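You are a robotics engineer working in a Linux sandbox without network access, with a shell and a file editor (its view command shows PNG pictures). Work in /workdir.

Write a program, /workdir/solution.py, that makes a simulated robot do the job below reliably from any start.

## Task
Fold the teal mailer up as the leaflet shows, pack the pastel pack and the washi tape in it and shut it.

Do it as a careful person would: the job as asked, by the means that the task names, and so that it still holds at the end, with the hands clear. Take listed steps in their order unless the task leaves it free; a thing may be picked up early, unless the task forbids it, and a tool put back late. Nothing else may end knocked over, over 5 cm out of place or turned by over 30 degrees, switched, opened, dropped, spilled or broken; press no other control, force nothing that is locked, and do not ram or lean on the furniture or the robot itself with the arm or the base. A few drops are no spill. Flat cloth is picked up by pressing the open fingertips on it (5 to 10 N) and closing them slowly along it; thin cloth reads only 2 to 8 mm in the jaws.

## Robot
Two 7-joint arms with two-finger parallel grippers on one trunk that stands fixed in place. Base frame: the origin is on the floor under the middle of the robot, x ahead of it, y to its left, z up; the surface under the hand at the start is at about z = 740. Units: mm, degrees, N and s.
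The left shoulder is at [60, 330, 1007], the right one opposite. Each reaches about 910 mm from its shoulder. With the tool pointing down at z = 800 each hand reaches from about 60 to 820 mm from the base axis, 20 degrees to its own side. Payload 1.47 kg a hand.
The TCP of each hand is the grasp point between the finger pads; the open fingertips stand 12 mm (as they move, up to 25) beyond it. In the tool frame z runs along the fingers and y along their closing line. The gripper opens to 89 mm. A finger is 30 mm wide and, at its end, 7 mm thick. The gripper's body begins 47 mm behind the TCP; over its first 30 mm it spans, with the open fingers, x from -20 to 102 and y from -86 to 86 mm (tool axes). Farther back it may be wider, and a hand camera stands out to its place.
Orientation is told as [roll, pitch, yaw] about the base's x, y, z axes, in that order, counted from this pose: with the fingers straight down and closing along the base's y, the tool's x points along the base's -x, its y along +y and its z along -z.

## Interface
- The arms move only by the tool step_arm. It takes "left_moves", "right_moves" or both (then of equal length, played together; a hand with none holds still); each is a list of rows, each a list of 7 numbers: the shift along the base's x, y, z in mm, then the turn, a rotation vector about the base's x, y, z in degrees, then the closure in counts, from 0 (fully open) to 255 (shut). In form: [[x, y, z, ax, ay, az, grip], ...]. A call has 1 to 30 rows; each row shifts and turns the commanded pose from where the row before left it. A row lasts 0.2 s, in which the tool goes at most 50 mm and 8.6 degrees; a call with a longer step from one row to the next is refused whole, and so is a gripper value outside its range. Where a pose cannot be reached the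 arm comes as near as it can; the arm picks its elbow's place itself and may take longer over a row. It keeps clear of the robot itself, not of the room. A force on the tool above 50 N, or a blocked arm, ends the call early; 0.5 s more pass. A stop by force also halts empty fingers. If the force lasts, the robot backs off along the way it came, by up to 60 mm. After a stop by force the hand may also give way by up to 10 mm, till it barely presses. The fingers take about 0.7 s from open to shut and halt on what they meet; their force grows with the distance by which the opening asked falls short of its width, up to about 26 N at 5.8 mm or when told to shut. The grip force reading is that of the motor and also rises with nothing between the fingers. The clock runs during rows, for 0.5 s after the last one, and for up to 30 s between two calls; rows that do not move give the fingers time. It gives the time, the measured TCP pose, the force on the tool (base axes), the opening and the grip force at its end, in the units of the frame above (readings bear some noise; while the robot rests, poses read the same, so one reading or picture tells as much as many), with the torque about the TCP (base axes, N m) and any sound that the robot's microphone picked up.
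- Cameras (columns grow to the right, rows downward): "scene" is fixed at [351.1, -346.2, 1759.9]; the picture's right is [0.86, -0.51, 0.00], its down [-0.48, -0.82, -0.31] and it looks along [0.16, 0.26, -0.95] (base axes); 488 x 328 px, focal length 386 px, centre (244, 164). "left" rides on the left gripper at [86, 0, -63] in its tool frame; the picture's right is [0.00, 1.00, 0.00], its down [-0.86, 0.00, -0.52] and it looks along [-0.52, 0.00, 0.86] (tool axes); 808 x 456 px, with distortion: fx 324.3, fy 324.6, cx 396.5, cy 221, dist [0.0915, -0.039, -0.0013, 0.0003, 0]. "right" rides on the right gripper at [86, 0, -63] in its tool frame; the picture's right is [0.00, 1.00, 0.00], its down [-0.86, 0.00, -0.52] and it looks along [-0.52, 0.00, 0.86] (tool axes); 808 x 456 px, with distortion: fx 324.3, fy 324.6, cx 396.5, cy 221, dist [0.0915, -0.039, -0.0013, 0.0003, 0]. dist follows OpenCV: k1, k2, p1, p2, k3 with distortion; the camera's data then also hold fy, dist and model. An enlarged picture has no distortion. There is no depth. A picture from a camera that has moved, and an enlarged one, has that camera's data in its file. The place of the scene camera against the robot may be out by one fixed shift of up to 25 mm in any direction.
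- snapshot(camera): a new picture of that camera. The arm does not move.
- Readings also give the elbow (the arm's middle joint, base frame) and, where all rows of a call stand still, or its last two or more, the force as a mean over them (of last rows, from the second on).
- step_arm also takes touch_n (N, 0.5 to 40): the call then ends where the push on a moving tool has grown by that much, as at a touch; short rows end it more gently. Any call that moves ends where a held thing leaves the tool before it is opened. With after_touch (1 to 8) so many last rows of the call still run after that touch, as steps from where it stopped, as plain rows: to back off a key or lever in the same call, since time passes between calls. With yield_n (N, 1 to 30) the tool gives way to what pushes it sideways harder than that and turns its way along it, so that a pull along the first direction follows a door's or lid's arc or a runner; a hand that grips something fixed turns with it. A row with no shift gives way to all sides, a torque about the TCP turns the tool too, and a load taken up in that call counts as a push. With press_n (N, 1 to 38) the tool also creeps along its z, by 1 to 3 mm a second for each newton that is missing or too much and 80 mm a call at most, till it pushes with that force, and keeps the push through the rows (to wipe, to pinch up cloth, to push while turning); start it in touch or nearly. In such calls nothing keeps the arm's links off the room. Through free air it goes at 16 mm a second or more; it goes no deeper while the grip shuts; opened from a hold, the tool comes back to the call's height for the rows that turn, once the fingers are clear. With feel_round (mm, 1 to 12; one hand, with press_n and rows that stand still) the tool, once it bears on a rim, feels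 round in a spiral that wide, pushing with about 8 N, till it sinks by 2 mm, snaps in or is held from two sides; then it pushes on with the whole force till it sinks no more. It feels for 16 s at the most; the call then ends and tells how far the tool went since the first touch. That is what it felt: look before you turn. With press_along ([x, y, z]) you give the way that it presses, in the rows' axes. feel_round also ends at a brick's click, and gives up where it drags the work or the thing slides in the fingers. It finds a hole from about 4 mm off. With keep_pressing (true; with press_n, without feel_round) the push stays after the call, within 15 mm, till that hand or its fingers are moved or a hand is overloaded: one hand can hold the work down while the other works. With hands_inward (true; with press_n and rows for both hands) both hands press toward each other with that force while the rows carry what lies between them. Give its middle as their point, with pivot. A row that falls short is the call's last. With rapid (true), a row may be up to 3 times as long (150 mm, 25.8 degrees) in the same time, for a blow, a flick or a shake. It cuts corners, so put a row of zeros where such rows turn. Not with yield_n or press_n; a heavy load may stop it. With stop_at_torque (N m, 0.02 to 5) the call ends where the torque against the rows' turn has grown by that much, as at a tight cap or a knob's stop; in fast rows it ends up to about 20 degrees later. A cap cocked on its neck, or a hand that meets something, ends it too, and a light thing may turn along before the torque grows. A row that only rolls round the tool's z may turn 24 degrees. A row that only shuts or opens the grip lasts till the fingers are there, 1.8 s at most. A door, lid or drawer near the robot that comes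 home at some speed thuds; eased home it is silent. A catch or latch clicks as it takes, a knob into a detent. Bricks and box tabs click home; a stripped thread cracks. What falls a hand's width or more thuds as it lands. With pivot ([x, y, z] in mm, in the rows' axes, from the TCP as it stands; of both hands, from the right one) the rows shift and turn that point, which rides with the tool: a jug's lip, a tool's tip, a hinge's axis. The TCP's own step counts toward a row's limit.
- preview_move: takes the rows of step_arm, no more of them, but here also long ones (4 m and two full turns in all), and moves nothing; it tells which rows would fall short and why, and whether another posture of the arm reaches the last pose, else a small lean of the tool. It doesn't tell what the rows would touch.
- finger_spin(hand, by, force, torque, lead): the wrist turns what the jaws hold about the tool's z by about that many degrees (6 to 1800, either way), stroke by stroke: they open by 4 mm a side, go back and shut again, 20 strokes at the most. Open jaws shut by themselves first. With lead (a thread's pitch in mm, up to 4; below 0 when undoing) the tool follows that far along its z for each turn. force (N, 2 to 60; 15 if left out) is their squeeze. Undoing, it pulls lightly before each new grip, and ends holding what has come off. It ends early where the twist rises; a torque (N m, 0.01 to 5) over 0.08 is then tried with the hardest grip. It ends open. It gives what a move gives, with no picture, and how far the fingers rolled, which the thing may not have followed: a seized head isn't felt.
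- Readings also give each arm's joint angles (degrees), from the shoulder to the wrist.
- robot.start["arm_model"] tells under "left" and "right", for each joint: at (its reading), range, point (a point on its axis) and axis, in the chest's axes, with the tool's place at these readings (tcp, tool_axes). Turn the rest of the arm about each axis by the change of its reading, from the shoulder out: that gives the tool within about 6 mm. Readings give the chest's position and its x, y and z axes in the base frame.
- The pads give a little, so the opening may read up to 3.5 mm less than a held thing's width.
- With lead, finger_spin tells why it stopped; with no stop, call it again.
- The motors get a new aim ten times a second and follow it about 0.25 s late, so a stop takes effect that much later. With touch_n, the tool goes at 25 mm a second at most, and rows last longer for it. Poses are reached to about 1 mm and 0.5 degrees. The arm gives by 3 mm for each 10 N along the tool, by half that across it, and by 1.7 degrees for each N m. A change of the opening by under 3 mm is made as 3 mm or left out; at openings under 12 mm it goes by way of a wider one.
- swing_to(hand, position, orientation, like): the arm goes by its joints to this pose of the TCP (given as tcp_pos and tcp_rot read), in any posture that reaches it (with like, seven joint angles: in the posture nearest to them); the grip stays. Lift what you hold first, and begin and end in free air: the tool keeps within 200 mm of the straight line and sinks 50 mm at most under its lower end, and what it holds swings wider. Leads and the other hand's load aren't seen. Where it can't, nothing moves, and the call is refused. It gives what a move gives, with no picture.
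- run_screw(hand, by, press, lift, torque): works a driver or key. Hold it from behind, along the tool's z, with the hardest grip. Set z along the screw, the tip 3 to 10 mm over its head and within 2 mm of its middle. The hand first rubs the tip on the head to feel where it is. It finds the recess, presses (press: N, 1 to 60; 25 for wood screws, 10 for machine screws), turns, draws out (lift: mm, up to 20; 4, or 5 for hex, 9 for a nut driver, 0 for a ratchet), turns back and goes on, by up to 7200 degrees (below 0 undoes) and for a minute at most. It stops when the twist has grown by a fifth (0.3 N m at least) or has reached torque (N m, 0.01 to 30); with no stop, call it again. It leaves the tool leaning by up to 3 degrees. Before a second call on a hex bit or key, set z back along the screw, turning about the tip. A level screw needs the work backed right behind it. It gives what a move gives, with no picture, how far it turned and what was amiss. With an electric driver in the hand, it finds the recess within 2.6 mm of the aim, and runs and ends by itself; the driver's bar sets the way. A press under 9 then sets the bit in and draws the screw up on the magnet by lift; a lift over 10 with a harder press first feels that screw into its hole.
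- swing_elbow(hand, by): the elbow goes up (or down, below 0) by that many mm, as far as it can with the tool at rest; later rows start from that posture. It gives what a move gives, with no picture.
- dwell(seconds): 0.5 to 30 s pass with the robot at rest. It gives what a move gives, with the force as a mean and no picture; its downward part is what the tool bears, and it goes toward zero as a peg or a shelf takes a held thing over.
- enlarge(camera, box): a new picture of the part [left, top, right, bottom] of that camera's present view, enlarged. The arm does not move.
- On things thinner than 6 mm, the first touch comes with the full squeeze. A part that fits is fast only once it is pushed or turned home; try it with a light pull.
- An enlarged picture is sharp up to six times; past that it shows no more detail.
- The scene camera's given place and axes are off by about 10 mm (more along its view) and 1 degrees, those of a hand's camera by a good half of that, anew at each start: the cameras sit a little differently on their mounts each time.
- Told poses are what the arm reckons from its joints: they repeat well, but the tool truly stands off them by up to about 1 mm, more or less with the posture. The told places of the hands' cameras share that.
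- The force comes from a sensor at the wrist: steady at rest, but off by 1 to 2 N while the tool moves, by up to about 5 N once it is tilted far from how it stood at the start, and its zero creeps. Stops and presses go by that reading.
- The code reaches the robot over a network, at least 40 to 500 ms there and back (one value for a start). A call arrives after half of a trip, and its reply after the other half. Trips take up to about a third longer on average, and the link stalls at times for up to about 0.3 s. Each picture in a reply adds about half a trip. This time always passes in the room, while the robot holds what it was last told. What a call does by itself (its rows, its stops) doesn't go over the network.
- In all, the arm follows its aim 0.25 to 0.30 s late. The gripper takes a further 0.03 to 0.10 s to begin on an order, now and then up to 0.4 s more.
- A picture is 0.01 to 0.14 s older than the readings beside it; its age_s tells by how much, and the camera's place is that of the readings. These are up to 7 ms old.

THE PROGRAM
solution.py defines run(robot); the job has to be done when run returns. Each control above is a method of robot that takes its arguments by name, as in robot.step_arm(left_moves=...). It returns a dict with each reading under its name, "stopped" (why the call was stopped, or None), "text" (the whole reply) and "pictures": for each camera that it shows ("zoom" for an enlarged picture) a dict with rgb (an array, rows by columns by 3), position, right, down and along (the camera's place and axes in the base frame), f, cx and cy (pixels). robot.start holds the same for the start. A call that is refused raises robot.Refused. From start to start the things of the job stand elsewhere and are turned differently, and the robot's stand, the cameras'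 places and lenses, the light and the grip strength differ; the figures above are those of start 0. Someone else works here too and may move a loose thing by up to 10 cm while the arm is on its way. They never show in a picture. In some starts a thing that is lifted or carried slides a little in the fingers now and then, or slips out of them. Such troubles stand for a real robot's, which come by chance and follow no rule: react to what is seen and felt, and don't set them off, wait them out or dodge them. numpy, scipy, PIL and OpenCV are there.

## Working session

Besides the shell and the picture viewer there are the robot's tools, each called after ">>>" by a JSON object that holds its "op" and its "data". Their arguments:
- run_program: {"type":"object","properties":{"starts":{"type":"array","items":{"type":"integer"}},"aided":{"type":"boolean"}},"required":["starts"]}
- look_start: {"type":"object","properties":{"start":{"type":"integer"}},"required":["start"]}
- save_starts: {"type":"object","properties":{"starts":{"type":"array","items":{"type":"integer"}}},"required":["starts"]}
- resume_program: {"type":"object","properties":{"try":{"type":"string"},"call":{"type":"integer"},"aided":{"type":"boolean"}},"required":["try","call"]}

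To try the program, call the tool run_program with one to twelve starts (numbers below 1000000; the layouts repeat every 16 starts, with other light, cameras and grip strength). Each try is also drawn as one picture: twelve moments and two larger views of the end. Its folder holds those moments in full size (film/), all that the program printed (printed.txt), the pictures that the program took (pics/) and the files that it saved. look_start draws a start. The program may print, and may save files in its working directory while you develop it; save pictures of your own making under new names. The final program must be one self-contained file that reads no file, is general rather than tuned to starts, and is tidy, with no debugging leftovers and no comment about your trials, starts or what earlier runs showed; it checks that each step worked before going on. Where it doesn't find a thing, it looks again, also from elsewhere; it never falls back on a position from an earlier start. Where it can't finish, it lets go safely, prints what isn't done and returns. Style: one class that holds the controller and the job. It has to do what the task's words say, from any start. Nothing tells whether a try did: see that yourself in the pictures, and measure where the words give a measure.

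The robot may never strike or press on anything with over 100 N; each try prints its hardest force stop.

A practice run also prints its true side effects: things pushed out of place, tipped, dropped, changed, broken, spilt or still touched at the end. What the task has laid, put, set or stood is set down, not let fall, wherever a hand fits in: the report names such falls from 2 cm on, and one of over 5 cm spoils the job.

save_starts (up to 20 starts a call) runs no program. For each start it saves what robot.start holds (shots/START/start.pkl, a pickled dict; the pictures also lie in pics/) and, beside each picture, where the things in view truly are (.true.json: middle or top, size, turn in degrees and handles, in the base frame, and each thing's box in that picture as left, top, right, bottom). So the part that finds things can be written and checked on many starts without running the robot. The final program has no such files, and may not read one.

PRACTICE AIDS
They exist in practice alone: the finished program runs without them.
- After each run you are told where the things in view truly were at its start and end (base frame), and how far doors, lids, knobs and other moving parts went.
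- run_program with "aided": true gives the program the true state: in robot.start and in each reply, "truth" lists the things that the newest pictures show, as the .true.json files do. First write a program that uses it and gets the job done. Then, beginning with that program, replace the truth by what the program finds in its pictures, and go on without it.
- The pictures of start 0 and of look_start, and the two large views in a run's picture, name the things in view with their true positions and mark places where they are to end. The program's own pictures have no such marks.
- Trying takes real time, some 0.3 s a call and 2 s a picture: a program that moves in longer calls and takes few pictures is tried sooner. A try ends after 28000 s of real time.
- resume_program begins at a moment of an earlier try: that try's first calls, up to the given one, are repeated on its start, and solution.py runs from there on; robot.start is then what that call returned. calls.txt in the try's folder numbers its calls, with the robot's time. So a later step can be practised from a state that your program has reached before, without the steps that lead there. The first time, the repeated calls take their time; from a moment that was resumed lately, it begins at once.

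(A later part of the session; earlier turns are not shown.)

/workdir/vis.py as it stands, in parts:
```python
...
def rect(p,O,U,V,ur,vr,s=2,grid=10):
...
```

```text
truly, at the end (base frame, mm): teal mailer middle [596.0, 191.0, 741.0], turned -161.0 degrees; pastel pack middle [484.0, 427.0, 749.0], turned -148.0 degrees; teal mailer inside top [597.0, 188.0, 743.0], turned -161.0 degrees; washi tape middle [479.0, -213.0, 749.0], turned -104.0 degrees; teal mailer front wall middle [565.0, 279.0, 741.0], turned to 0.0 degrees (shut 90.0, open 0.0); teal mailer right front ear middle [450.0, 237.0, 741.0], turned to -0.0 degrees (shut 90.0, open 0.0); teal mailer right lid wing middle [553.0, -20.0, 741.0], turned to 0.0 degrees (shut 90.0, open 0.0); teal mailer left front ear middle [681.0, 319.0, 741.0], turned to -0.0 degrees (shut 90.0, open 0.0); teal mailer tuck flap middle [686.0, -65.0, 741.0], turned to -0.0 degrees (shut 90.0, open 0.0); teal mailer right outer wall middle [473.0, 148.0, 741.0], turned to 0.0 degrees (shut 90.0, open 0.0); teal mailer right back ear middle [511.0, 64.0, 741.0], turned to 0.0 degrees (shut 90.0, open 0.0); teal mailer lid middle [657.0, 17.0, 741.0], turned to 0.0 degrees (shut 90.0, open 0.0); teal mailer right wall top middle [440.0, 137.0, 741.0], turned to 0.0 degrees (shut 90.0, open 0.0); teal mailer left outer wall middle [719.0, 235.0, 741.0], turned to 0.0 degrees (shut 90.0, open 0.0); teal mailer right inner wall middle [408.0, 125.0, 741.0], turned to 0.0 degrees (shut 90.0, open 0.0); teal mailer left wall top middle [751.0, 246.0, 741.0], turned to 0.0 degrees (shut 90.0, open 0.0)
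truly, parts that move: teal mailer right lid wing turns from 90 (shut) to 0 (open) degrees: 0 at the start, 0 to 0 on the way, 0 at the end; teal mailer right back ear turns from 90 (shut) to 0 (open) degrees: 0 at the start, 0 to 0 on the way, 0 at the end; teal mailer right wall top turns from 90 (shut) to 0 (open) degrees: 0 at the start, 0 to 0 on the way, 0 at the end; teal mailer right outer wall turns from 90 (shut) to 0 (open) degrees: 0 at the start, 0 to 0 on the way, 0 at the end; teal mailer right inner wall turns from 90 (shut) to 0 (open) degrees: 0 at the start, 0 to 0 on the way, 0 at the end; teal mailer lid turns from 90 (shut) to 0 (open) degrees: 0 at the start, 0 to 0 on the way, 0 at the end; teal mailer back wall turns from 90 (shut) to 0 (open) degrees: -0 at the start, -0 to -0 on the way, -0 at the end; teal mailer right front ear turns from 90 (shut) to 0 (open) degrees: -0 at the start, -0 to -0 on the way, -0 at the end
[] {}
{'teal mailer': ([596.0, 191.0, 741.0], [596.0, 191.0, 741.0]), 'pastel pack': ([484.0, 427.0, 749.0], [484.0, 427.0, 749.0]), 'washi tape': ([479.0, -213.0, 749.0], [479.0, -213.0, 749.0])}

start 24: the program ran to its end; ended at 10 s after 13 calls; force stops 0; side effects: none; picture: runs/044_start24/film.png
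truly, at the start (base frame, mm): teal mailer middle [581.0, -122.0, 741.0], turned 50.0 degrees; pastel pack middle [481.0, 243.0, 749.0], turned 53.0 degrees; teal mailer inside top [578.0, -120.0, 743.0], turned 50.0 degrees; washi tape middle [487.0, -418.0, 749.0], turned -66.0 degrees; teal mailer tuck flap middle [372.0, 51.0, 741.0], turned to -0.0 degrees (shut 90.0, open 0.0); teal mailer lid middle [439.0, -5.0, 741.0], turned to 0.0 degrees (shut 90.0, open 0.0); teal mailer left inner wall middle [455.0, -276.0, 741.0], turned to 0.0 degrees (shut 90.0, open 0.0); teal mailer right lid wing middle [509.0, 81.0, 741.0], turned to 0.0 degrees (shut 90.0, open 0.0); teal mailer left wall top middle [476.0, -250.0, 741.0], turned to 0.0 degrees (shut 90.0, open 0.0); teal mailer left lid wing middle [368.0, -89.0, 741.0], turned to 0.0 degrees (shut 90.0, open 0.0); teal mailer left back ear middle [433.0, -158.0, 741.0], turned to 0.0 degrees (shut 90.0, open 0.0); teal mailer left outer wall middle [499.0, -223.0, 741.0], turned to 0.0 degrees (shut 90.0, open 0.0); teal mailer back wall middle [510.0, -63.0, 741.0], turned to -0.0 degrees (shut 90.0, open 0.0); teal mailer right back ear middle [589.0, 30.0, 741.0], turned to 0.0 degrees (shut 90.0, open 0.0); teal mailer left front ear middle [574.0, -275.0, 741.0], turned to -0.0 degrees (shut 90.0, open 0.0); teal mailer right outer wall middle [664.0, -22.0, 741.0], turned to 0.0 degrees (shut 90.0, open 0.0)
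truly, at the end (base frame, mm): teal mailer middle [581.0, -122.0, 741.0], turned 50.0 degrees; pastel pack middle [481.0, 243.0, 749.0], turned 53.0 degrees; teal mailer inside top [578.0, -120.0, 743.0], turned 50.0 degrees; washi tape middle [487.0, -418.0, 749.0], turned -66.0 degrees; teal mailer left inner wall middle [455.0, -276.0, 741.0], turned to 0.0 degrees (shut 90.0, open 0.0); teal mailer right lid wing middle [509.0, 81.0, 741.0], turned to 0.0 degrees (shut 90.0, open 0.0); teal mailer left front ear middle [574.0, -275.0, 741.0], turned to -0.0 degrees (shut 90.0, open 0.0); teal mailer left wall top middle [476.0, -250.0, 741.0], turned to 0.0 degrees (shut 90.0, open 0.0); teal mailer left outer wall middle [499.0, -223.0, 741.0], turned to 0.0 degrees (shut 90.0, open 0.0); teal mailer tuck flap middle [372.0, 51.0, 741.0], turned to -0.0 degrees (shut 90.0, open 0.0); teal mailer right back ear middle [589.0, 30.0, 741.0], turned to 0.0 degrees (shut 90.0, open 0.0); teal mailer lid middle [439.0, -5.0, 741.0], turned to 0.0 degrees (shut 90.0, open 0.0); teal mailer left back ear middle [433.0, -158.0, 741.0], turned to 0.0 degrees (shut 90.0, open 0.0); teal mailer front wall middle [653.0, -182.0, 741.0], turned to 0.0 degrees (shut 90.0, open 0.0); teal mailer back wall middle [510.0, -63.0, 741.0], turned to -0.0 degrees (shut 90.0, open 0.0); teal mailer right inner wall middle [708.0, 31.0, 741.0], turned to 0.0 degrees (shut 90.0, open 0.0)
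truly, parts that move: teal mailer tuck flap turns from 90 (shut) to 0 (open) degrees: -0 at the start, -0 to -0 on the way, -0 at the end; teal mailer lid turns from 90 (shut) to 0 (open) degrees: 0 at the start, 0 to 0 on the way, 0 at the end; teal mailer left inner wall turns from 90 (shut) to 0 (open) degrees: 0 at the start, 0 to 0 on the way, 0 at the end; teal mailer right lid wing turns from 90 (shut) to 0 (open) degrees: 0 at the start, 0 to 0 on the way, 0 at the end; teal mailer left wall top turns from 90 (shut) to 0 (open) degrees: 0 at the start, 0 to 0 on the way, 0 at the end; teal mailer left lid wing turns from 90 (shut) to 0 (open) degrees: 0 at the start, 0 to 0 on the way, 0 at the end; teal mailer left back ear turns from 90 (shut) to 0 (open) degrees: 0 at the start, 0 to 0 on the way, 0 at the end; teal mailer left outer wall turns from 90 (shut) to 0 (open) degrees: 0 at the start, 0 to 0 on the way, 0 at the end
[] {}
{'teal mailer': ([581.0, -122.0, 741.0], [581.0, -122.0, 741.0]), 'pastel pack': ([481.0, 243.0, 749.0], [481.0, 243.0, 749.0]), 'washi tape': ([487.0, -418.0, 749.0], [487.0, -418.0, 749.0])}

start 25: the program ran to its end; ended at 12 s after 13 calls; force stops 0; side effects: none; picture: runs/044_start25/film.png
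truly, at the start (base frame, mm): teal mailer middle [586.0, -42.0, 741.0], turned 48.0 degrees; pastel pack middle [504.0, 323.0, 749.0], turned -48.0 degrees; teal mailer inside top [583.0, -39.0, 743.0], turned 48.0 degrees; washi tape middle [511.0, -305.0, 749.0], turned -73.0 degrees; teal mailer tuck flap middle [382.0, 139.0, 741.0], turned to -0.0 degrees (shut 90.0, open 0.0); teal mailer right lid wing middle [520.0, 164.0, 741.0], turned to 0.0 degrees (shut 90.0, open 0.0); teal mailer lid middle [448.0, 81.0, 741.0], turned to 0.0 degrees (shut 90.0, open 0.0); teal mailer left inner wall middle [453.0, -191.0, 741.0], turned to 0.0 degrees (shut 90.0, open 0.0); teal mailer left wall top middle [476.0, -165.0, 741.0], turned to 0.0 degrees (shut 90.0, open 0.0); teal mailer left outer wall middle [499.0, -139.0, 741.0], turned to 0.0 degrees (shut 90.0, open 0.0); teal mailer left back ear middle [436.0, -72.0, 741.0], turned to 0.0 degrees (shut 90.0, open 0.0); teal mailer back wall middle [516.0, 20.0, 741.0], turned to -0.0 degrees (shut 90.0, open 0.0); teal mailer right back ear middle [598.0, 111.0, 741.0], turned to 0.0 degrees (shut 90.0, open 0.0); teal mailer left lid wing middle [374.0, -1.0, 741.0], turned to 0.0 degrees (shut 90.0, open 0.0); teal mailer left front ear middle [573.0, -194.0, 741.0], turned to -0.0 degrees (shut 90.0, open 0.0); teal mailer right outer wall middle [672.0, 55.0, 741.0], turned to 0.0 degrees (shut 90.0, open 0.0)
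truly, at the end (base frame, mm): teal mailer middle [586.0, -42.0, 741.0], turned 48.0 degrees; pastel pack middle [504.0, 323.0, 749.0], turned -48.0 degrees; teal mailer inside top [583.0, -39.0, 743.0], turned 48.0 degrees; washi tape middle [511.0, -305.0, 749.0], turned -73.0 degrees; teal mailer left front ear middle [573.0, -194.0, 741.0], turned to -0.0 degrees (shut 90.0, open 0.0); teal mailer left inner wall middle [453.0, -191.0, 741.0], turned to 0.0 degrees (shut 90.0, open 0.0); teal mailer left wall top middle [476.0, -165.0, 741.0], turned to 0.0 degrees (shut 90.0, open 0.0); teal mailer right lid wing middle [520.0, 164.0, 741.0], turned to 0.0 degrees (shut 90.0, open 0.0); teal mailer left outer wall middle [499.0, -139.0, 741.0], turned to 0.0 degrees (shut 90.0, open 0.0); teal mailer tuck flap middle [382.0, 139.0, 741.0], turned to -0.0 degrees (shut 90.0, open 0.0); teal mailer right back ear middle [598.0, 111.0, 741.0], turned to 0.0 degrees (shut 90.0, open 0.0); teal mailer left back ear middle [436.0, -72.0, 741.0], turned to 0.0 degrees (shut 90.0, open 0.0); teal mailer front wall middle [655.0, -103.0, 741.0], turned to 0.0 degrees (shut 90.0, open 0.0); teal mailer lid middle [448.0, 81.0, 741.0], turned to 0.0 degrees (shut 90.0, open 0.0); teal mailer back wall middle [516.0, 20.0, 741.0], turned to -0.0 degrees (shut 90.0, open 0.0); teal mailer right inner wall middle [718.0, 107.0, 741.0], turned to 0.0 degrees (shut 90.0, open 0.0)
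truly, parts that move: teal mailer tuck flap turns from 90 (shut) to 0 (open) degrees: -0 at the start, -0 to -0 on the way, -0 at the end; teal mailer right lid wing turns from 90 (shut) to 0 (open) degrees: 0 at the start, 0 to 0 on the way, 0 at the end; teal mailer lid turns from 90 (shut) to 0 (open) degrees: 0 at the start, 0 to 0 on the way, 0 at the end; teal mailer left inner wall turns from 90 (shut) to 0 (open) degrees: 0 at the start, 0 to 0 on the way, 0 at the end; teal mailer left wall top turns from 90 (shut) to 0 (open) degrees: 0 at the start, 0 to 0 on the way, 0 at the end; teal mailer left outer wall turns from 90 (shut) to 0 (open) degrees: 0 at the start, 0 to 0 on the way, 0 at the end; teal mailer left back ear turns from 90 (shut) to 0 (open) degrees: 0 at the start, 0 to 0 on the way, 0 at the end; teal mailer back wall turns from 90 (shut) to 0 (open) degrees: -0 at the start, -0 to -0 on the way, -0 at the end
[] {}
{'teal mailer': ([586.0, -42.0, 741.0], [586.0, -42.0, 741.0]), 'pastel pack': ([504.0, 323.0, 749.0], [504.0, 323.0, 749.0]), 'washi tape': ([511.0, -305.0, 749.0], [511.0, -305.0, 749.0])}

start 26: the program ran to its end; ended at 15 s after 13 calls; force stops 0; side effects: none; picture: runs/044_start26/film.png
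truly, at the start (base frame, mm): teal mailer middle [541.0, 97.0, 741.0], turned -48.0 degrees; pastel pack middle [514.0, 382.0, 749.0], turned -24.0 degrees; teal mailer inside top [544.0, 100.0, 743.0], turned -48.0 degrees; washi tape middle [545.0, -253.0, 749.0], turned -111.0 degrees; teal mailer right front ear middle [555.0, -55.0, 741.0], turned to -0.0 degrees (shut 90.0, open 0.0); teal mailer front wall middle [472.0, 35.0, 741.0], turned to 0.0 degrees (shut 90.0, open 0.0); teal mailer right outer wall middle [628.0, 1.0, 741.0], turned to 0.0 degrees (shut 90.0, open 0.0); teal mailer right wall top middle [651.0, -25.0, 741.0], turned to 0.0 degrees (shut 90.0, open 0.0); teal mailer left front ear middle [391.0, 127.0, 741.0], turned to -0.0 degrees (shut 90.0, open 0.0); teal mailer right inner wall middle [674.0, -50.0, 741.0], turned to 0.0 degrees (shut 90.0, open 0.0); teal mailer left outer wall middle [453.0, 194.0, 741.0], turned to 0.0 degrees (shut 90.0, open 0.0); teal mailer right back ear middle [691.0, 68.0, 741.0], turned to 0.0 degrees (shut 90.0, open 0.0); teal mailer back wall middle [610.0, 160.0, 741.0], turned to -0.0 degrees (shut 90.0, open 0.0); teal mailer left wall top middle [430.0, 220.0, 741.0], turned to 0.0 degrees (shut 90.0, open 0.0); teal mailer left inner wall middle [407.0, 245.0, 741.0], turned to 0.0 degrees (shut 90.0, open 0.0); teal mailer left back ear middle [527.0, 250.0, 741.0], turned to 0.0 degrees (shut 90.0, open 0.0)
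truly, at the end (base frame, mm): teal mailer middle [541.0, 97.0, 741.0], turned -48.0 degrees; pastel pack middle [514.0, 382.0, 749.0], turned -24.0 degrees; teal mailer inside top [544.0, 100.0, 743.0], turned -48.0 degrees; washi tape middle [545.0, -253.0, 749.0], turned -111.0 degrees; teal mailer left lid wing middle [604.0, 304.0, 741.0], turned to 0.0 degrees (shut 90.0, open 0.0); teal mailer left back ear middle [527.0, 250.0, 741.0], turned to 0.0 degrees (shut 90.0, open 0.0); teal mailer left inner wall middle [407.0, 245.0, 741.0], turned to 0.0 degrees (shut 90.0, open 0.0); teal mailer left wall top middle [430.0, 220.0, 741.0], turned to 0.0 degrees (shut 90.0, open 0.0); teal mailer left outer wall middle [453.0, 194.0, 741.0], turned to 0.0 degrees (shut 90.0, open 0.0); teal mailer right front ear middle [555.0, -55.0, 741.0], turned to -0.0 degrees (shut 90.0, open 0.0); teal mailer lid middle [677.0, 221.0, 741.0], turned to 0.0 degrees (shut 90.0, open 0.0); teal mailer right inner wall middle [674.0, -50.0, 741.0], turned to 0.0 degrees (shut 90.0, open 0.0); teal mailer back wall middle [610.0, 160.0, 741.0], turned to -0.0 degrees (shut 90.0, open 0.0); teal mailer tuck flap middle [743.0, 280.0, 741.0], turned to -0.0 degrees (shut 90.0, open 0.0); teal mailer right wall top middle [651.0, -25.0, 741.0], turned to 0.0 degrees (shut 90.0, open 0.0); teal mailer right outer wall middle [628.0, 1.0, 741.0], turned to 0.0 degrees (shut 90.0, open 0.0)
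truly, parts that move: teal mailer right front ear turns from 90 (shut) to 0 (open) degrees: -0 at the start, -0 to -0 on the way, -0 at the end; teal mailer front wall turns from 90 (shut) to 0 (open) degrees: 0 at the start, 0 to 0 on the way, 0 at the end; teal mailer right outer wall turns from 90 (shut) to 0 (open) degrees: 0 at the start, 0 to 0 on the way, 0 at the end; teal mailer right wall top turns from 90 (shut) to 0 (open) degrees: 0 at the start, 0 to 0 on the way, 0 at the end; teal mailer left front ear turns from 90 (shut) to 0 (open) degrees: -0 at the start, -0 to -0 on the way, -0 at the end; teal mailer right inner wall turns from 90 (shut) to 0 (open) degrees: 0 at the start, 0 to 0 on the way, 0 at the end; teal mailer left outer wall turns from 90 (shut) to 0 (open) degrees: 0 at the start, 0 to 0 on the way, 0 at the end; teal mailer right back ear turns from 90 (shut) to 0 (open) degrees: 0 at the start, 0 to 0 on the way, 0 at the end
[] {}
{'teal mailer': ([541.0, 97.0, 741.0], [541.0, 97.0, 741.0]), 'pastel pack': ([514.0, 382.0, 749.0], [514.0, 382.0, 749.0]), 'washi tape': ([545.0, -253.0, 749.0], [545.0, -253.0, 749.0])}

start 29: the program ran to its end; ended at 16 s after 13 calls; force stops 0; side effects: none; picture: runs/044_start29/film.png
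truly, at the start (base frame, mm): teal mailer middle [629.0, 188.0, 741.0], turned 157.0 degrees; pastel pack middle [502.0, 441.0, 749.0], turned 43.0 degrees; teal mailer inside top [627.0, 184.0, 743.0], turned 157.0 degrees; washi tape middle [518.0, -233.0, 749.0], turned -112.0 degrees; teal mailer tuck flap middle [523.0, -63.0, 741.0], turned to -0.0 degrees (shut 90.0, open 0.0); teal mailer lid middle [557.0, 18.0, 741.0], turned to 0.0 degrees (shut 90.0, open 0.0); teal mailer right inner wall middle [446.0, 266.0, 741.0], turned to 0.0 degrees (shut 90.0, open 0.0); teal mailer right lid wing middle [455.0, 60.0, 741.0], turned to 0.0 degrees (shut 90.0, open 0.0); teal mailer left lid wing middle [658.0, -26.0, 741.0], turned to 0.0 degrees (shut 90.0, open 0.0); teal mailer right wall top middle [477.0, 252.0, 741.0], turned to 0.0 degrees (shut 90.0, open 0.0); teal mailer right outer wall middle [509.0, 239.0, 741.0], turned to 0.0 degrees (shut 90.0, open 0.0); teal mailer back wall middle [593.0, 102.0, 741.0], turned to -0.0 degrees (shut 90.0, open 0.0); teal mailer right back ear middle [481.0, 151.0, 741.0], turned to 0.0 degrees (shut 90.0, open 0.0); teal mailer right front ear middle [552.0, 320.0, 741.0], turned to -0.0 degrees (shut 90.0, open 0.0); teal mailer left back ear middle [706.0, 56.0, 741.0], turned to 0.0 degrees (shut 90.0, open 0.0); teal mailer front wall middle [665.0, 273.0, 741.0], turned to 0.0 degrees (shut 90.0, open 0.0)
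truly, at the end (base frame, mm): teal mailer middle [629.0, 188.0, 741.0], turned 157.0 degrees; pastel pack middle [502.0, 441.0, 749.0], turned 43.0 degrees; teal mailer inside top [627.0, 184.0, 743.0], turned 157.0 degrees; washi tape middle [518.0, -233.0, 749.0], turned -112.0 degrees; teal mailer right front ear middle [552.0, 320.0, 741.0], turned to -0.0 degrees (shut 90.0, open 0.0); teal mailer tuck flap middle [523.0, -63.0, 741.0], turned to -0.0 degrees (shut 90.0, open 0.0); teal mailer right inner wall middle [446.0, 266.0, 741.0], turned to 0.0 degrees (shut 90.0, open 0.0); teal mailer right wall top middle [477.0, 252.0, 741.0], turned to 0.0 degrees (shut 90.0, open 0.0); teal mailer right outer wall middle [509.0, 239.0, 741.0], turned to 0.0 degrees (shut 90.0, open 0.0); teal mailer front wall middle [665.0, 273.0, 741.0], turned to 0.0 degrees (shut 90.0, open 0.0); teal mailer left lid wing middle [658.0, -26.0, 741.0], turned to 0.0 degrees (shut 90.0, open 0.0); teal mailer lid middle [557.0, 18.0, 741.0], turned to 0.0 degrees (shut 90.0, open 0.0); teal mailer right back ear middle [481.0, 151.0, 741.0], turned to 0.0 degrees (shut 90.0, open 0.0); teal mailer right lid wing middle [455.0, 60.0, 741.0], turned to 0.0 degrees (shut 90.0, open 0.0); teal mailer back wall middle [593.0, 102.0, 741.0], turned to -0.0 degrees (shut 90.0, open 0.0); teal mailer left back ear middle [706.0, 56.0, 741.0], turned to 0.0 degrees (shut 90.0, open 0.0)
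truly, parts that move: teal mailer tuck flap turns from 90 (shut) to 0 (open) degrees: -0 at the start, -0 to -0 on the way, -0 at the end; teal mailer lid turns from 90 (shut) to 0 (open) degrees: 0 at the start, 0 to 0 on the way, 0 at the end; teal mailer right inner wall turns from 90 (shut) to 0 (open) degrees: 0 at the start, 0 to 0 on the way, 0 at the end; teal mailer right lid wing turns from 90 (shut) to 0 (open) degrees: 0 at the start, 0 to 0 on the way, 0 at the end; teal mailer left lid wing turns from 90 (shut) to 0 (open) degrees: 0 at the start, 0 to 0 on the way, 0 at the end; teal mailer right wall top turns from 90 (shut) to 0 (open) degrees: 0 at the start, 0 to 0 on the way, 0 at the end; teal mailer right outer wall turns from 90 (shut) to 0 (open) degrees: 0 at the start, 0 to 0 on the way, 0 at the end; teal mailer back wall turns from 90 (shut) to 0 (open) degrees: -0 at the start, -0 to -0 on the way, -0 at the end
[] {}
{'teal mailer': ([629.0, 188.0, 741.0], [629.0, 188.0, 741.0]), 'pastel pack': ([502.0, 441.0, 749.0], [502.0, 441.0, 749.0]), 'washi tape': ([518.0, -233.0, 749.0], [518.0, -233.0, 749.0])}

start 30: the program ran to its end; ended at 12 s after 13 calls; force stops 0; side effects: none; picture: runs/044_start30/film.png
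truly, at the start (base frame, mm): teal mailer middle [522.0, -58.0, 741.0], turned -70.0 degrees; pastel pack middle [588.0, 185.0, 749.0], turned -158.0 degrees; teal mailer inside top [525.0, -56.0, 743.0], turned -70.0 degrees; washi tape middle [518.0, -456.0, 749.0], turned -70.0 degrees; teal mailer right inner wall middle [588.0, -245.0, 741.0], turned to 0.0 degrees (shut 90.0, open 0.0); teal mailer right front ear middle [476.0, -204.0, 741.0], turned to -0.0 degrees (shut 90.0, open 0.0); teal mailer right wall top middle [577.0, -213.0, 741.0], turned to 0.0 degrees (shut 90.0, open 0.0); teal mailer right outer wall middle [565.0, -180.0, 741.0], turned to 0.0 degrees (shut 90.0, open 0.0); teal mailer left inner wall middle [455.0, 130.0, 741.0], turned to 0.0 degrees (shut 90.0, open 0.0); teal mailer left wall top middle [467.0, 98.0, 741.0], turned to 0.0 degrees (shut 90.0, open 0.0); teal mailer left outer wall middle [478.0, 65.0, 741.0], turned to 0.0 degrees (shut 90.0, open 0.0); teal mailer left front ear middle [394.0, 27.0, 741.0], turned to -0.0 degrees (shut 90.0, open 0.0); teal mailer left back ear middle [567.0, 88.0, 741.0], turned to 0.0 degrees (shut 90.0, open 0.0); teal mailer right back ear middle [649.0, -142.0, 741.0], turned to 0.0 degrees (shut 90.0, open 0.0); teal mailer front wall middle [434.0, -89.0, 741.0], turned to 0.0 degrees (shut 90.0, open 0.0); teal mailer left lid wing middle [660.0, 108.0, 741.0], turned to 0.0 degrees (shut 90.0, open 0.0)
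truly, at the end (base frame, mm): teal mailer middle [522.0, -58.0, 741.0], turned -70.0 degrees; pastel pack middle [588.0, 185.0, 749.0], turned -158.0 degrees; teal mailer inside top [525.0, -56.0, 743.0], turned -70.0 degrees; washi tape middle [518.0, -456.0, 749.0], turned -70.0 degrees; teal mailer left back ear middle [567.0, 88.0, 741.0], turned to 0.0 degrees (shut 90.0, open 0.0); teal mailer left lid wing middle [660.0, 108.0, 741.0], turned to 0.0 degrees (shut 90.0, open 0.0); teal mailer left inner wall middle [455.0, 130.0, 741.0], turned to 0.0 degrees (shut 90.0, open 0.0); teal mailer left wall top middle [467.0, 98.0, 741.0], turned to 0.0 degrees (shut 90.0, open 0.0); teal mailer left outer wall middle [478.0, 65.0, 741.0], turned to 0.0 degrees (shut 90.0, open 0.0); teal mailer lid middle [695.0, 4.0, 741.0], turned to 0.0 degrees (shut 90.0, open 0.0); teal mailer back wall middle [609.0, -26.0, 741.0], turned to -0.0 degrees (shut 90.0, open 0.0); teal mailer right inner wall middle [588.0, -245.0, 741.0], turned to 0.0 degrees (shut 90.0, open 0.0); teal mailer tuck flap middle [778.0, 33.0, 741.0], turned to -0.0 degrees (shut 90.0, open 0.0); teal mailer right wall top middle [577.0, -213.0, 741.0], turned to 0.0 degrees (shut 90.0, open 0.0); teal mailer left front ear middle [394.0, 27.0, 741.0], turned to -0.0 degrees (shut 90.0, open 0.0); teal mailer right front ear middle [476.0, -204.0, 741.0], turned to -0.0 degrees (shut 90.0, open 0.0)
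truly, parts that move: teal mailer right inner wall turns from 90 (shut) to 0 (open) degrees: 0 at the start, 0 to 0 on the way, 0 at the end; teal mailer right front ear turns from 90 (shut) to 0 (open) degrees: -0 at the start, -0 to -0 on the way, -0 at the end; teal mailer right wall top turns from 90 (shut) to 0 (open) degrees: 0 at the start, 0 to 0 on the way, 0 at the end; teal mailer right outer wall turns from 90 (shut) to 0 (open) degrees: 0 at the start, 0 to 0 on the way, 0 at the end; teal mailer left inner wall turns from 90 (shut) to 0 (open) degrees: 0 at the start, 0 to 0 on the way, 0 at the end; teal mailer left wall top turns from 90 (shut) to 0 (open) degrees: 0 at the start, 0 to 0 on the way, 0 at the end; teal mailer left outer wall turns from 90 (shut) to 0 (open) degrees: 0 at the start, 0 to 0 on the way, 0 at the end; teal mailer left front ear turns from 90 (shut) to 0 (open) degrees: -0 at the start, -0 to -0 on the way, -0 at the end
[] {}
{'teal mailer': ([522.0, -58.0, 741.0], [522.0, -58.0, 741.0]), 'pastel pack': ([588.0, 185.0, 749.0], [588.0, 185.0, 749.0]), 'washi tape': ([518.0, -456.0, 749.0], [518.0, -456.0, 749.0])}

start 31: the program ran to its end; ended at 11 s after 13 calls; force stops 0; side effects: none; picture: runs/044_start31/film.png
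truly, at the start (base frame, mm): teal mailer middle [588.0, 35.0, 741.0], turned 157.0 degrees; pastel pack middle [541.0, 246.0, 749.0], turned -2.0 degrees; teal mailer inside top [586.0, 31.0, 743.0], turned 157.0 degrees; washi tape middle [465.0, -354.0, 749.0], turned -114.0 degrees; teal mailer right inner wall middle [405.0, 113.0, 741.0], turned to 0.0 degrees (shut 90.0, open 0.0); teal mailer right wall top middle [436.0, 100.0, 741.0], turned to 0.0 degrees (shut 90.0, open 0.0); teal mailer right front ear middle [511.0, 167.0, 741.0], turned to -0.0 degrees (shut 90.0, open 0.0); teal mailer right outer wall middle [468.0, 86.0, 741.0], turned to 0.0 degrees (shut 90.0, open 0.0); teal mailer tuck flap middle [480.0, -215.0, 741.0], turned to -0.0 degrees (shut 90.0, open 0.0); teal mailer right lid wing middle [413.0, -92.0, 741.0], turned to 0.0 degrees (shut 90.0, open 0.0); teal mailer lid middle [515.0, -135.0, 741.0], turned to 0.0 degrees (shut 90.0, open 0.0); teal mailer right back ear middle [439.0, -1.0, 741.0], turned to 0.0 degrees (shut 90.0, open 0.0); teal mailer front wall middle [624.0, 120.0, 741.0], turned to 0.0 degrees (shut 90.0, open 0.0); teal mailer back wall middle [551.0, -51.0, 741.0], turned to -0.0 degrees (shut 90.0, open 0.0); teal mailer left lid wing middle [616.0, -179.0, 741.0], turned to 0.0 degrees (shut 90.0, open 0.0); teal mailer left back ear middle [664.0, -98.0, 741.0], turned to 0.0 degrees (shut 90.0, open 0.0)
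truly, at the end (base frame, mm): teal mailer middle [588.0, 35.0, 741.0], turned 157.0 degrees; pastel pack middle [541.0, 246.0, 749.0], turned -2.0 degrees; teal mailer inside top [586.0, 31.0, 743.0], turned 157.0 degrees; washi tape middle [465.0, -354.0, 749.0], turned -114.0 degrees; teal mailer right front ear middle [511.0, 167.0, 741.0], turned to -0.0 degrees (shut 90.0, open 0.0); teal mailer tuck flap middle [480.0, -215.0, 741.0], turned to -0.0 degrees (shut 90.0, open 0.0); teal mailer front wall middle [624.0, 120.0, 741.0], turned to 0.0 degrees (shut 90.0, open 0.0); teal mailer right outer wall middle [468.0, 86.0, 741.0], turned to 0.0 degrees (shut 90.0, open 0.0); teal mailer right wall top middle [436.0, 100.0, 741.0], turned to 0.0 degrees (shut 90.0, open 0.0); teal mailer right inner wall middle [405.0, 113.0, 741.0], turned to 0.0 degrees (shut 90.0, open 0.0); teal mailer lid middle [515.0, -135.0, 741.0], turned to 0.0 degrees (shut 90.0, open 0.0); teal mailer left lid wing middle [616.0, -179.0, 741.0], turned to 0.0 degrees (shut 90.0, open 0.0); teal mailer left front ear middle [736.0, 71.0, 741.0], turned to -0.0 degrees (shut 90.0, open 0.0); teal mailer right back ear middle [439.0, -1.0, 741.0], turned to 0.0 degrees (shut 90.0, open 0.0); teal mailer right lid wing middle [413.0, -92.0, 741.0], turned to 0.0 degrees (shut 90.0, open 0.0); teal mailer back wall middle [551.0, -51.0, 741.0], turned to -0.0 degrees (shut 90.0, open 0.0)
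truly, parts that move: teal mailer right inner wall turns from 90 (shut) to 0 (open) degrees: 0 at the start, 0 to 0 on the way, 0 at the end; teal mailer right wall top turns from 90 (shut) to 0 (open) degrees: 0 at the start, 0 to 0 on the way, 0 at the end; teal mailer right front ear turns from 90 (shut) to 0 (open) degrees: -0 at the start, -0 to -0 on the way, -0 at the end; teal mailer right outer wall turns from 90 (shut) to 0 (open) degrees: 0 at the start, 0 to 0 on the way, 0 at the end; teal mailer tuck flap turns from 90 (shut) to 0 (open) degrees: -0 at the start, -0 to -0 on the way, -0 at the end; teal mailer right lid wing turns from 90 (shut) to 0 (open) degrees: 0 at the start, 0 to 0 on the way, 0 at the end; teal mailer lid turns from 90 (shut) to 0 (open) degrees: 0 at the start, 0 to 0 on the way, 0 at the end; teal mailer right back ear turns from 90 (shut) to 0 (open) degrees: 0 at the start, 0 to 0 on the way, 0 at the end
[] {}
{'teal mailer': ([588.0, 35.0, 741.0], [588.0, 35.0, 741.0]), 'pastel pack': ([541.0, 246.0, 749.0], [541.0, 246.0, 749.0]), 'washi tape': ([465.0, -354.0, 749.0], [465.0, -354.0, 749.0])}
```

```bash
cd /workdir; ls runs | tail -12; ls runs/044_start16
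```

```text
044_start16
044_start17
044_start18
044_start20
044_start21
044_start23
044_start24
044_start25
044_start26
044_start29
044_start30
044_start31
calls.txt
film
film.png
look.pkl
pics
printed.txt
solution.py
```

```bash
cd /workdir && cat > ds.py <<'EOF'
import pickle,glob,numpy as np
S=[16,17,18,20,21,23,24,25,26,29,30,31]
def load(s): return pickle.load(open(f'/workdir/runs/044_start{s}/look.pkl','rb'))
EOF
python - <<'EOF'
import ds,vis,numpy as np,cv2
from PIL import Image
rows=[]
for s in (16,24):
    d=ds.load(s); rows+= [np.hstack([cv2.resize(v['pic']['rgb'],None,fx=.5,fy=.5,interpolation=cv2.INTER_AREA) for v in d['views'][i:i+4]]) for i in(0,4)]
Image.fromarray(np.vstack(rows)).save('pics/a.png')
print(d['views'][0]['pic'].keys(), d['T1'])
ims=[]
for s in ds.S:
    d=ds.load(s); col=[]
    for name,i in(('pastel pack',4),('washi tape',5)):
        c=d['T1'][name]['centre']; col.append(vis.rect(d['views'][i]['pic'],(c[0],c[1],758),(0,-1,0),(1,0,0),(-70,70),(-70,70),s=1.8,grid=0))
    ims.append(np.vstack(col))
Image.fromarray(np.vstack([np.hstack(ims[:6]),np.hstack(ims[6:])])).save('pics/b.png')
EOF
```

```text
dict_keys(['position', 'right', 'down', 'along', 'f', 'cx', 'cy', 'fy', 'dist', 'model', 'age_s', 'rgb']) {'teal mailer': {'name': 'teal mailer', 'centre': [581.0, -122.0, 741.0], 'size': [196.0, 123.0, 3.0], 'yaw': 50.0, 'tilt': 0, 'foot_top_z': [740.0, 743.0]}, 'pastel pack': {'name': 'pastel pack', 'centre': [481.0, 243.0, 749.0], 'size': [50.0, 100.0, 18.0], 'yaw': 53.0, 'tilt': 0, 'foot_top_z': [740.0, 758.0]}, 'washi tape': {'name': 'washi tape', 'centre': [487.0, -418.0, 749.0], 'size': [47.0, 47.0, 18.0], 'yaw': -66.0, 'tilt': 0, 'foot_top_z': [740.0, 758.0]}}
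```

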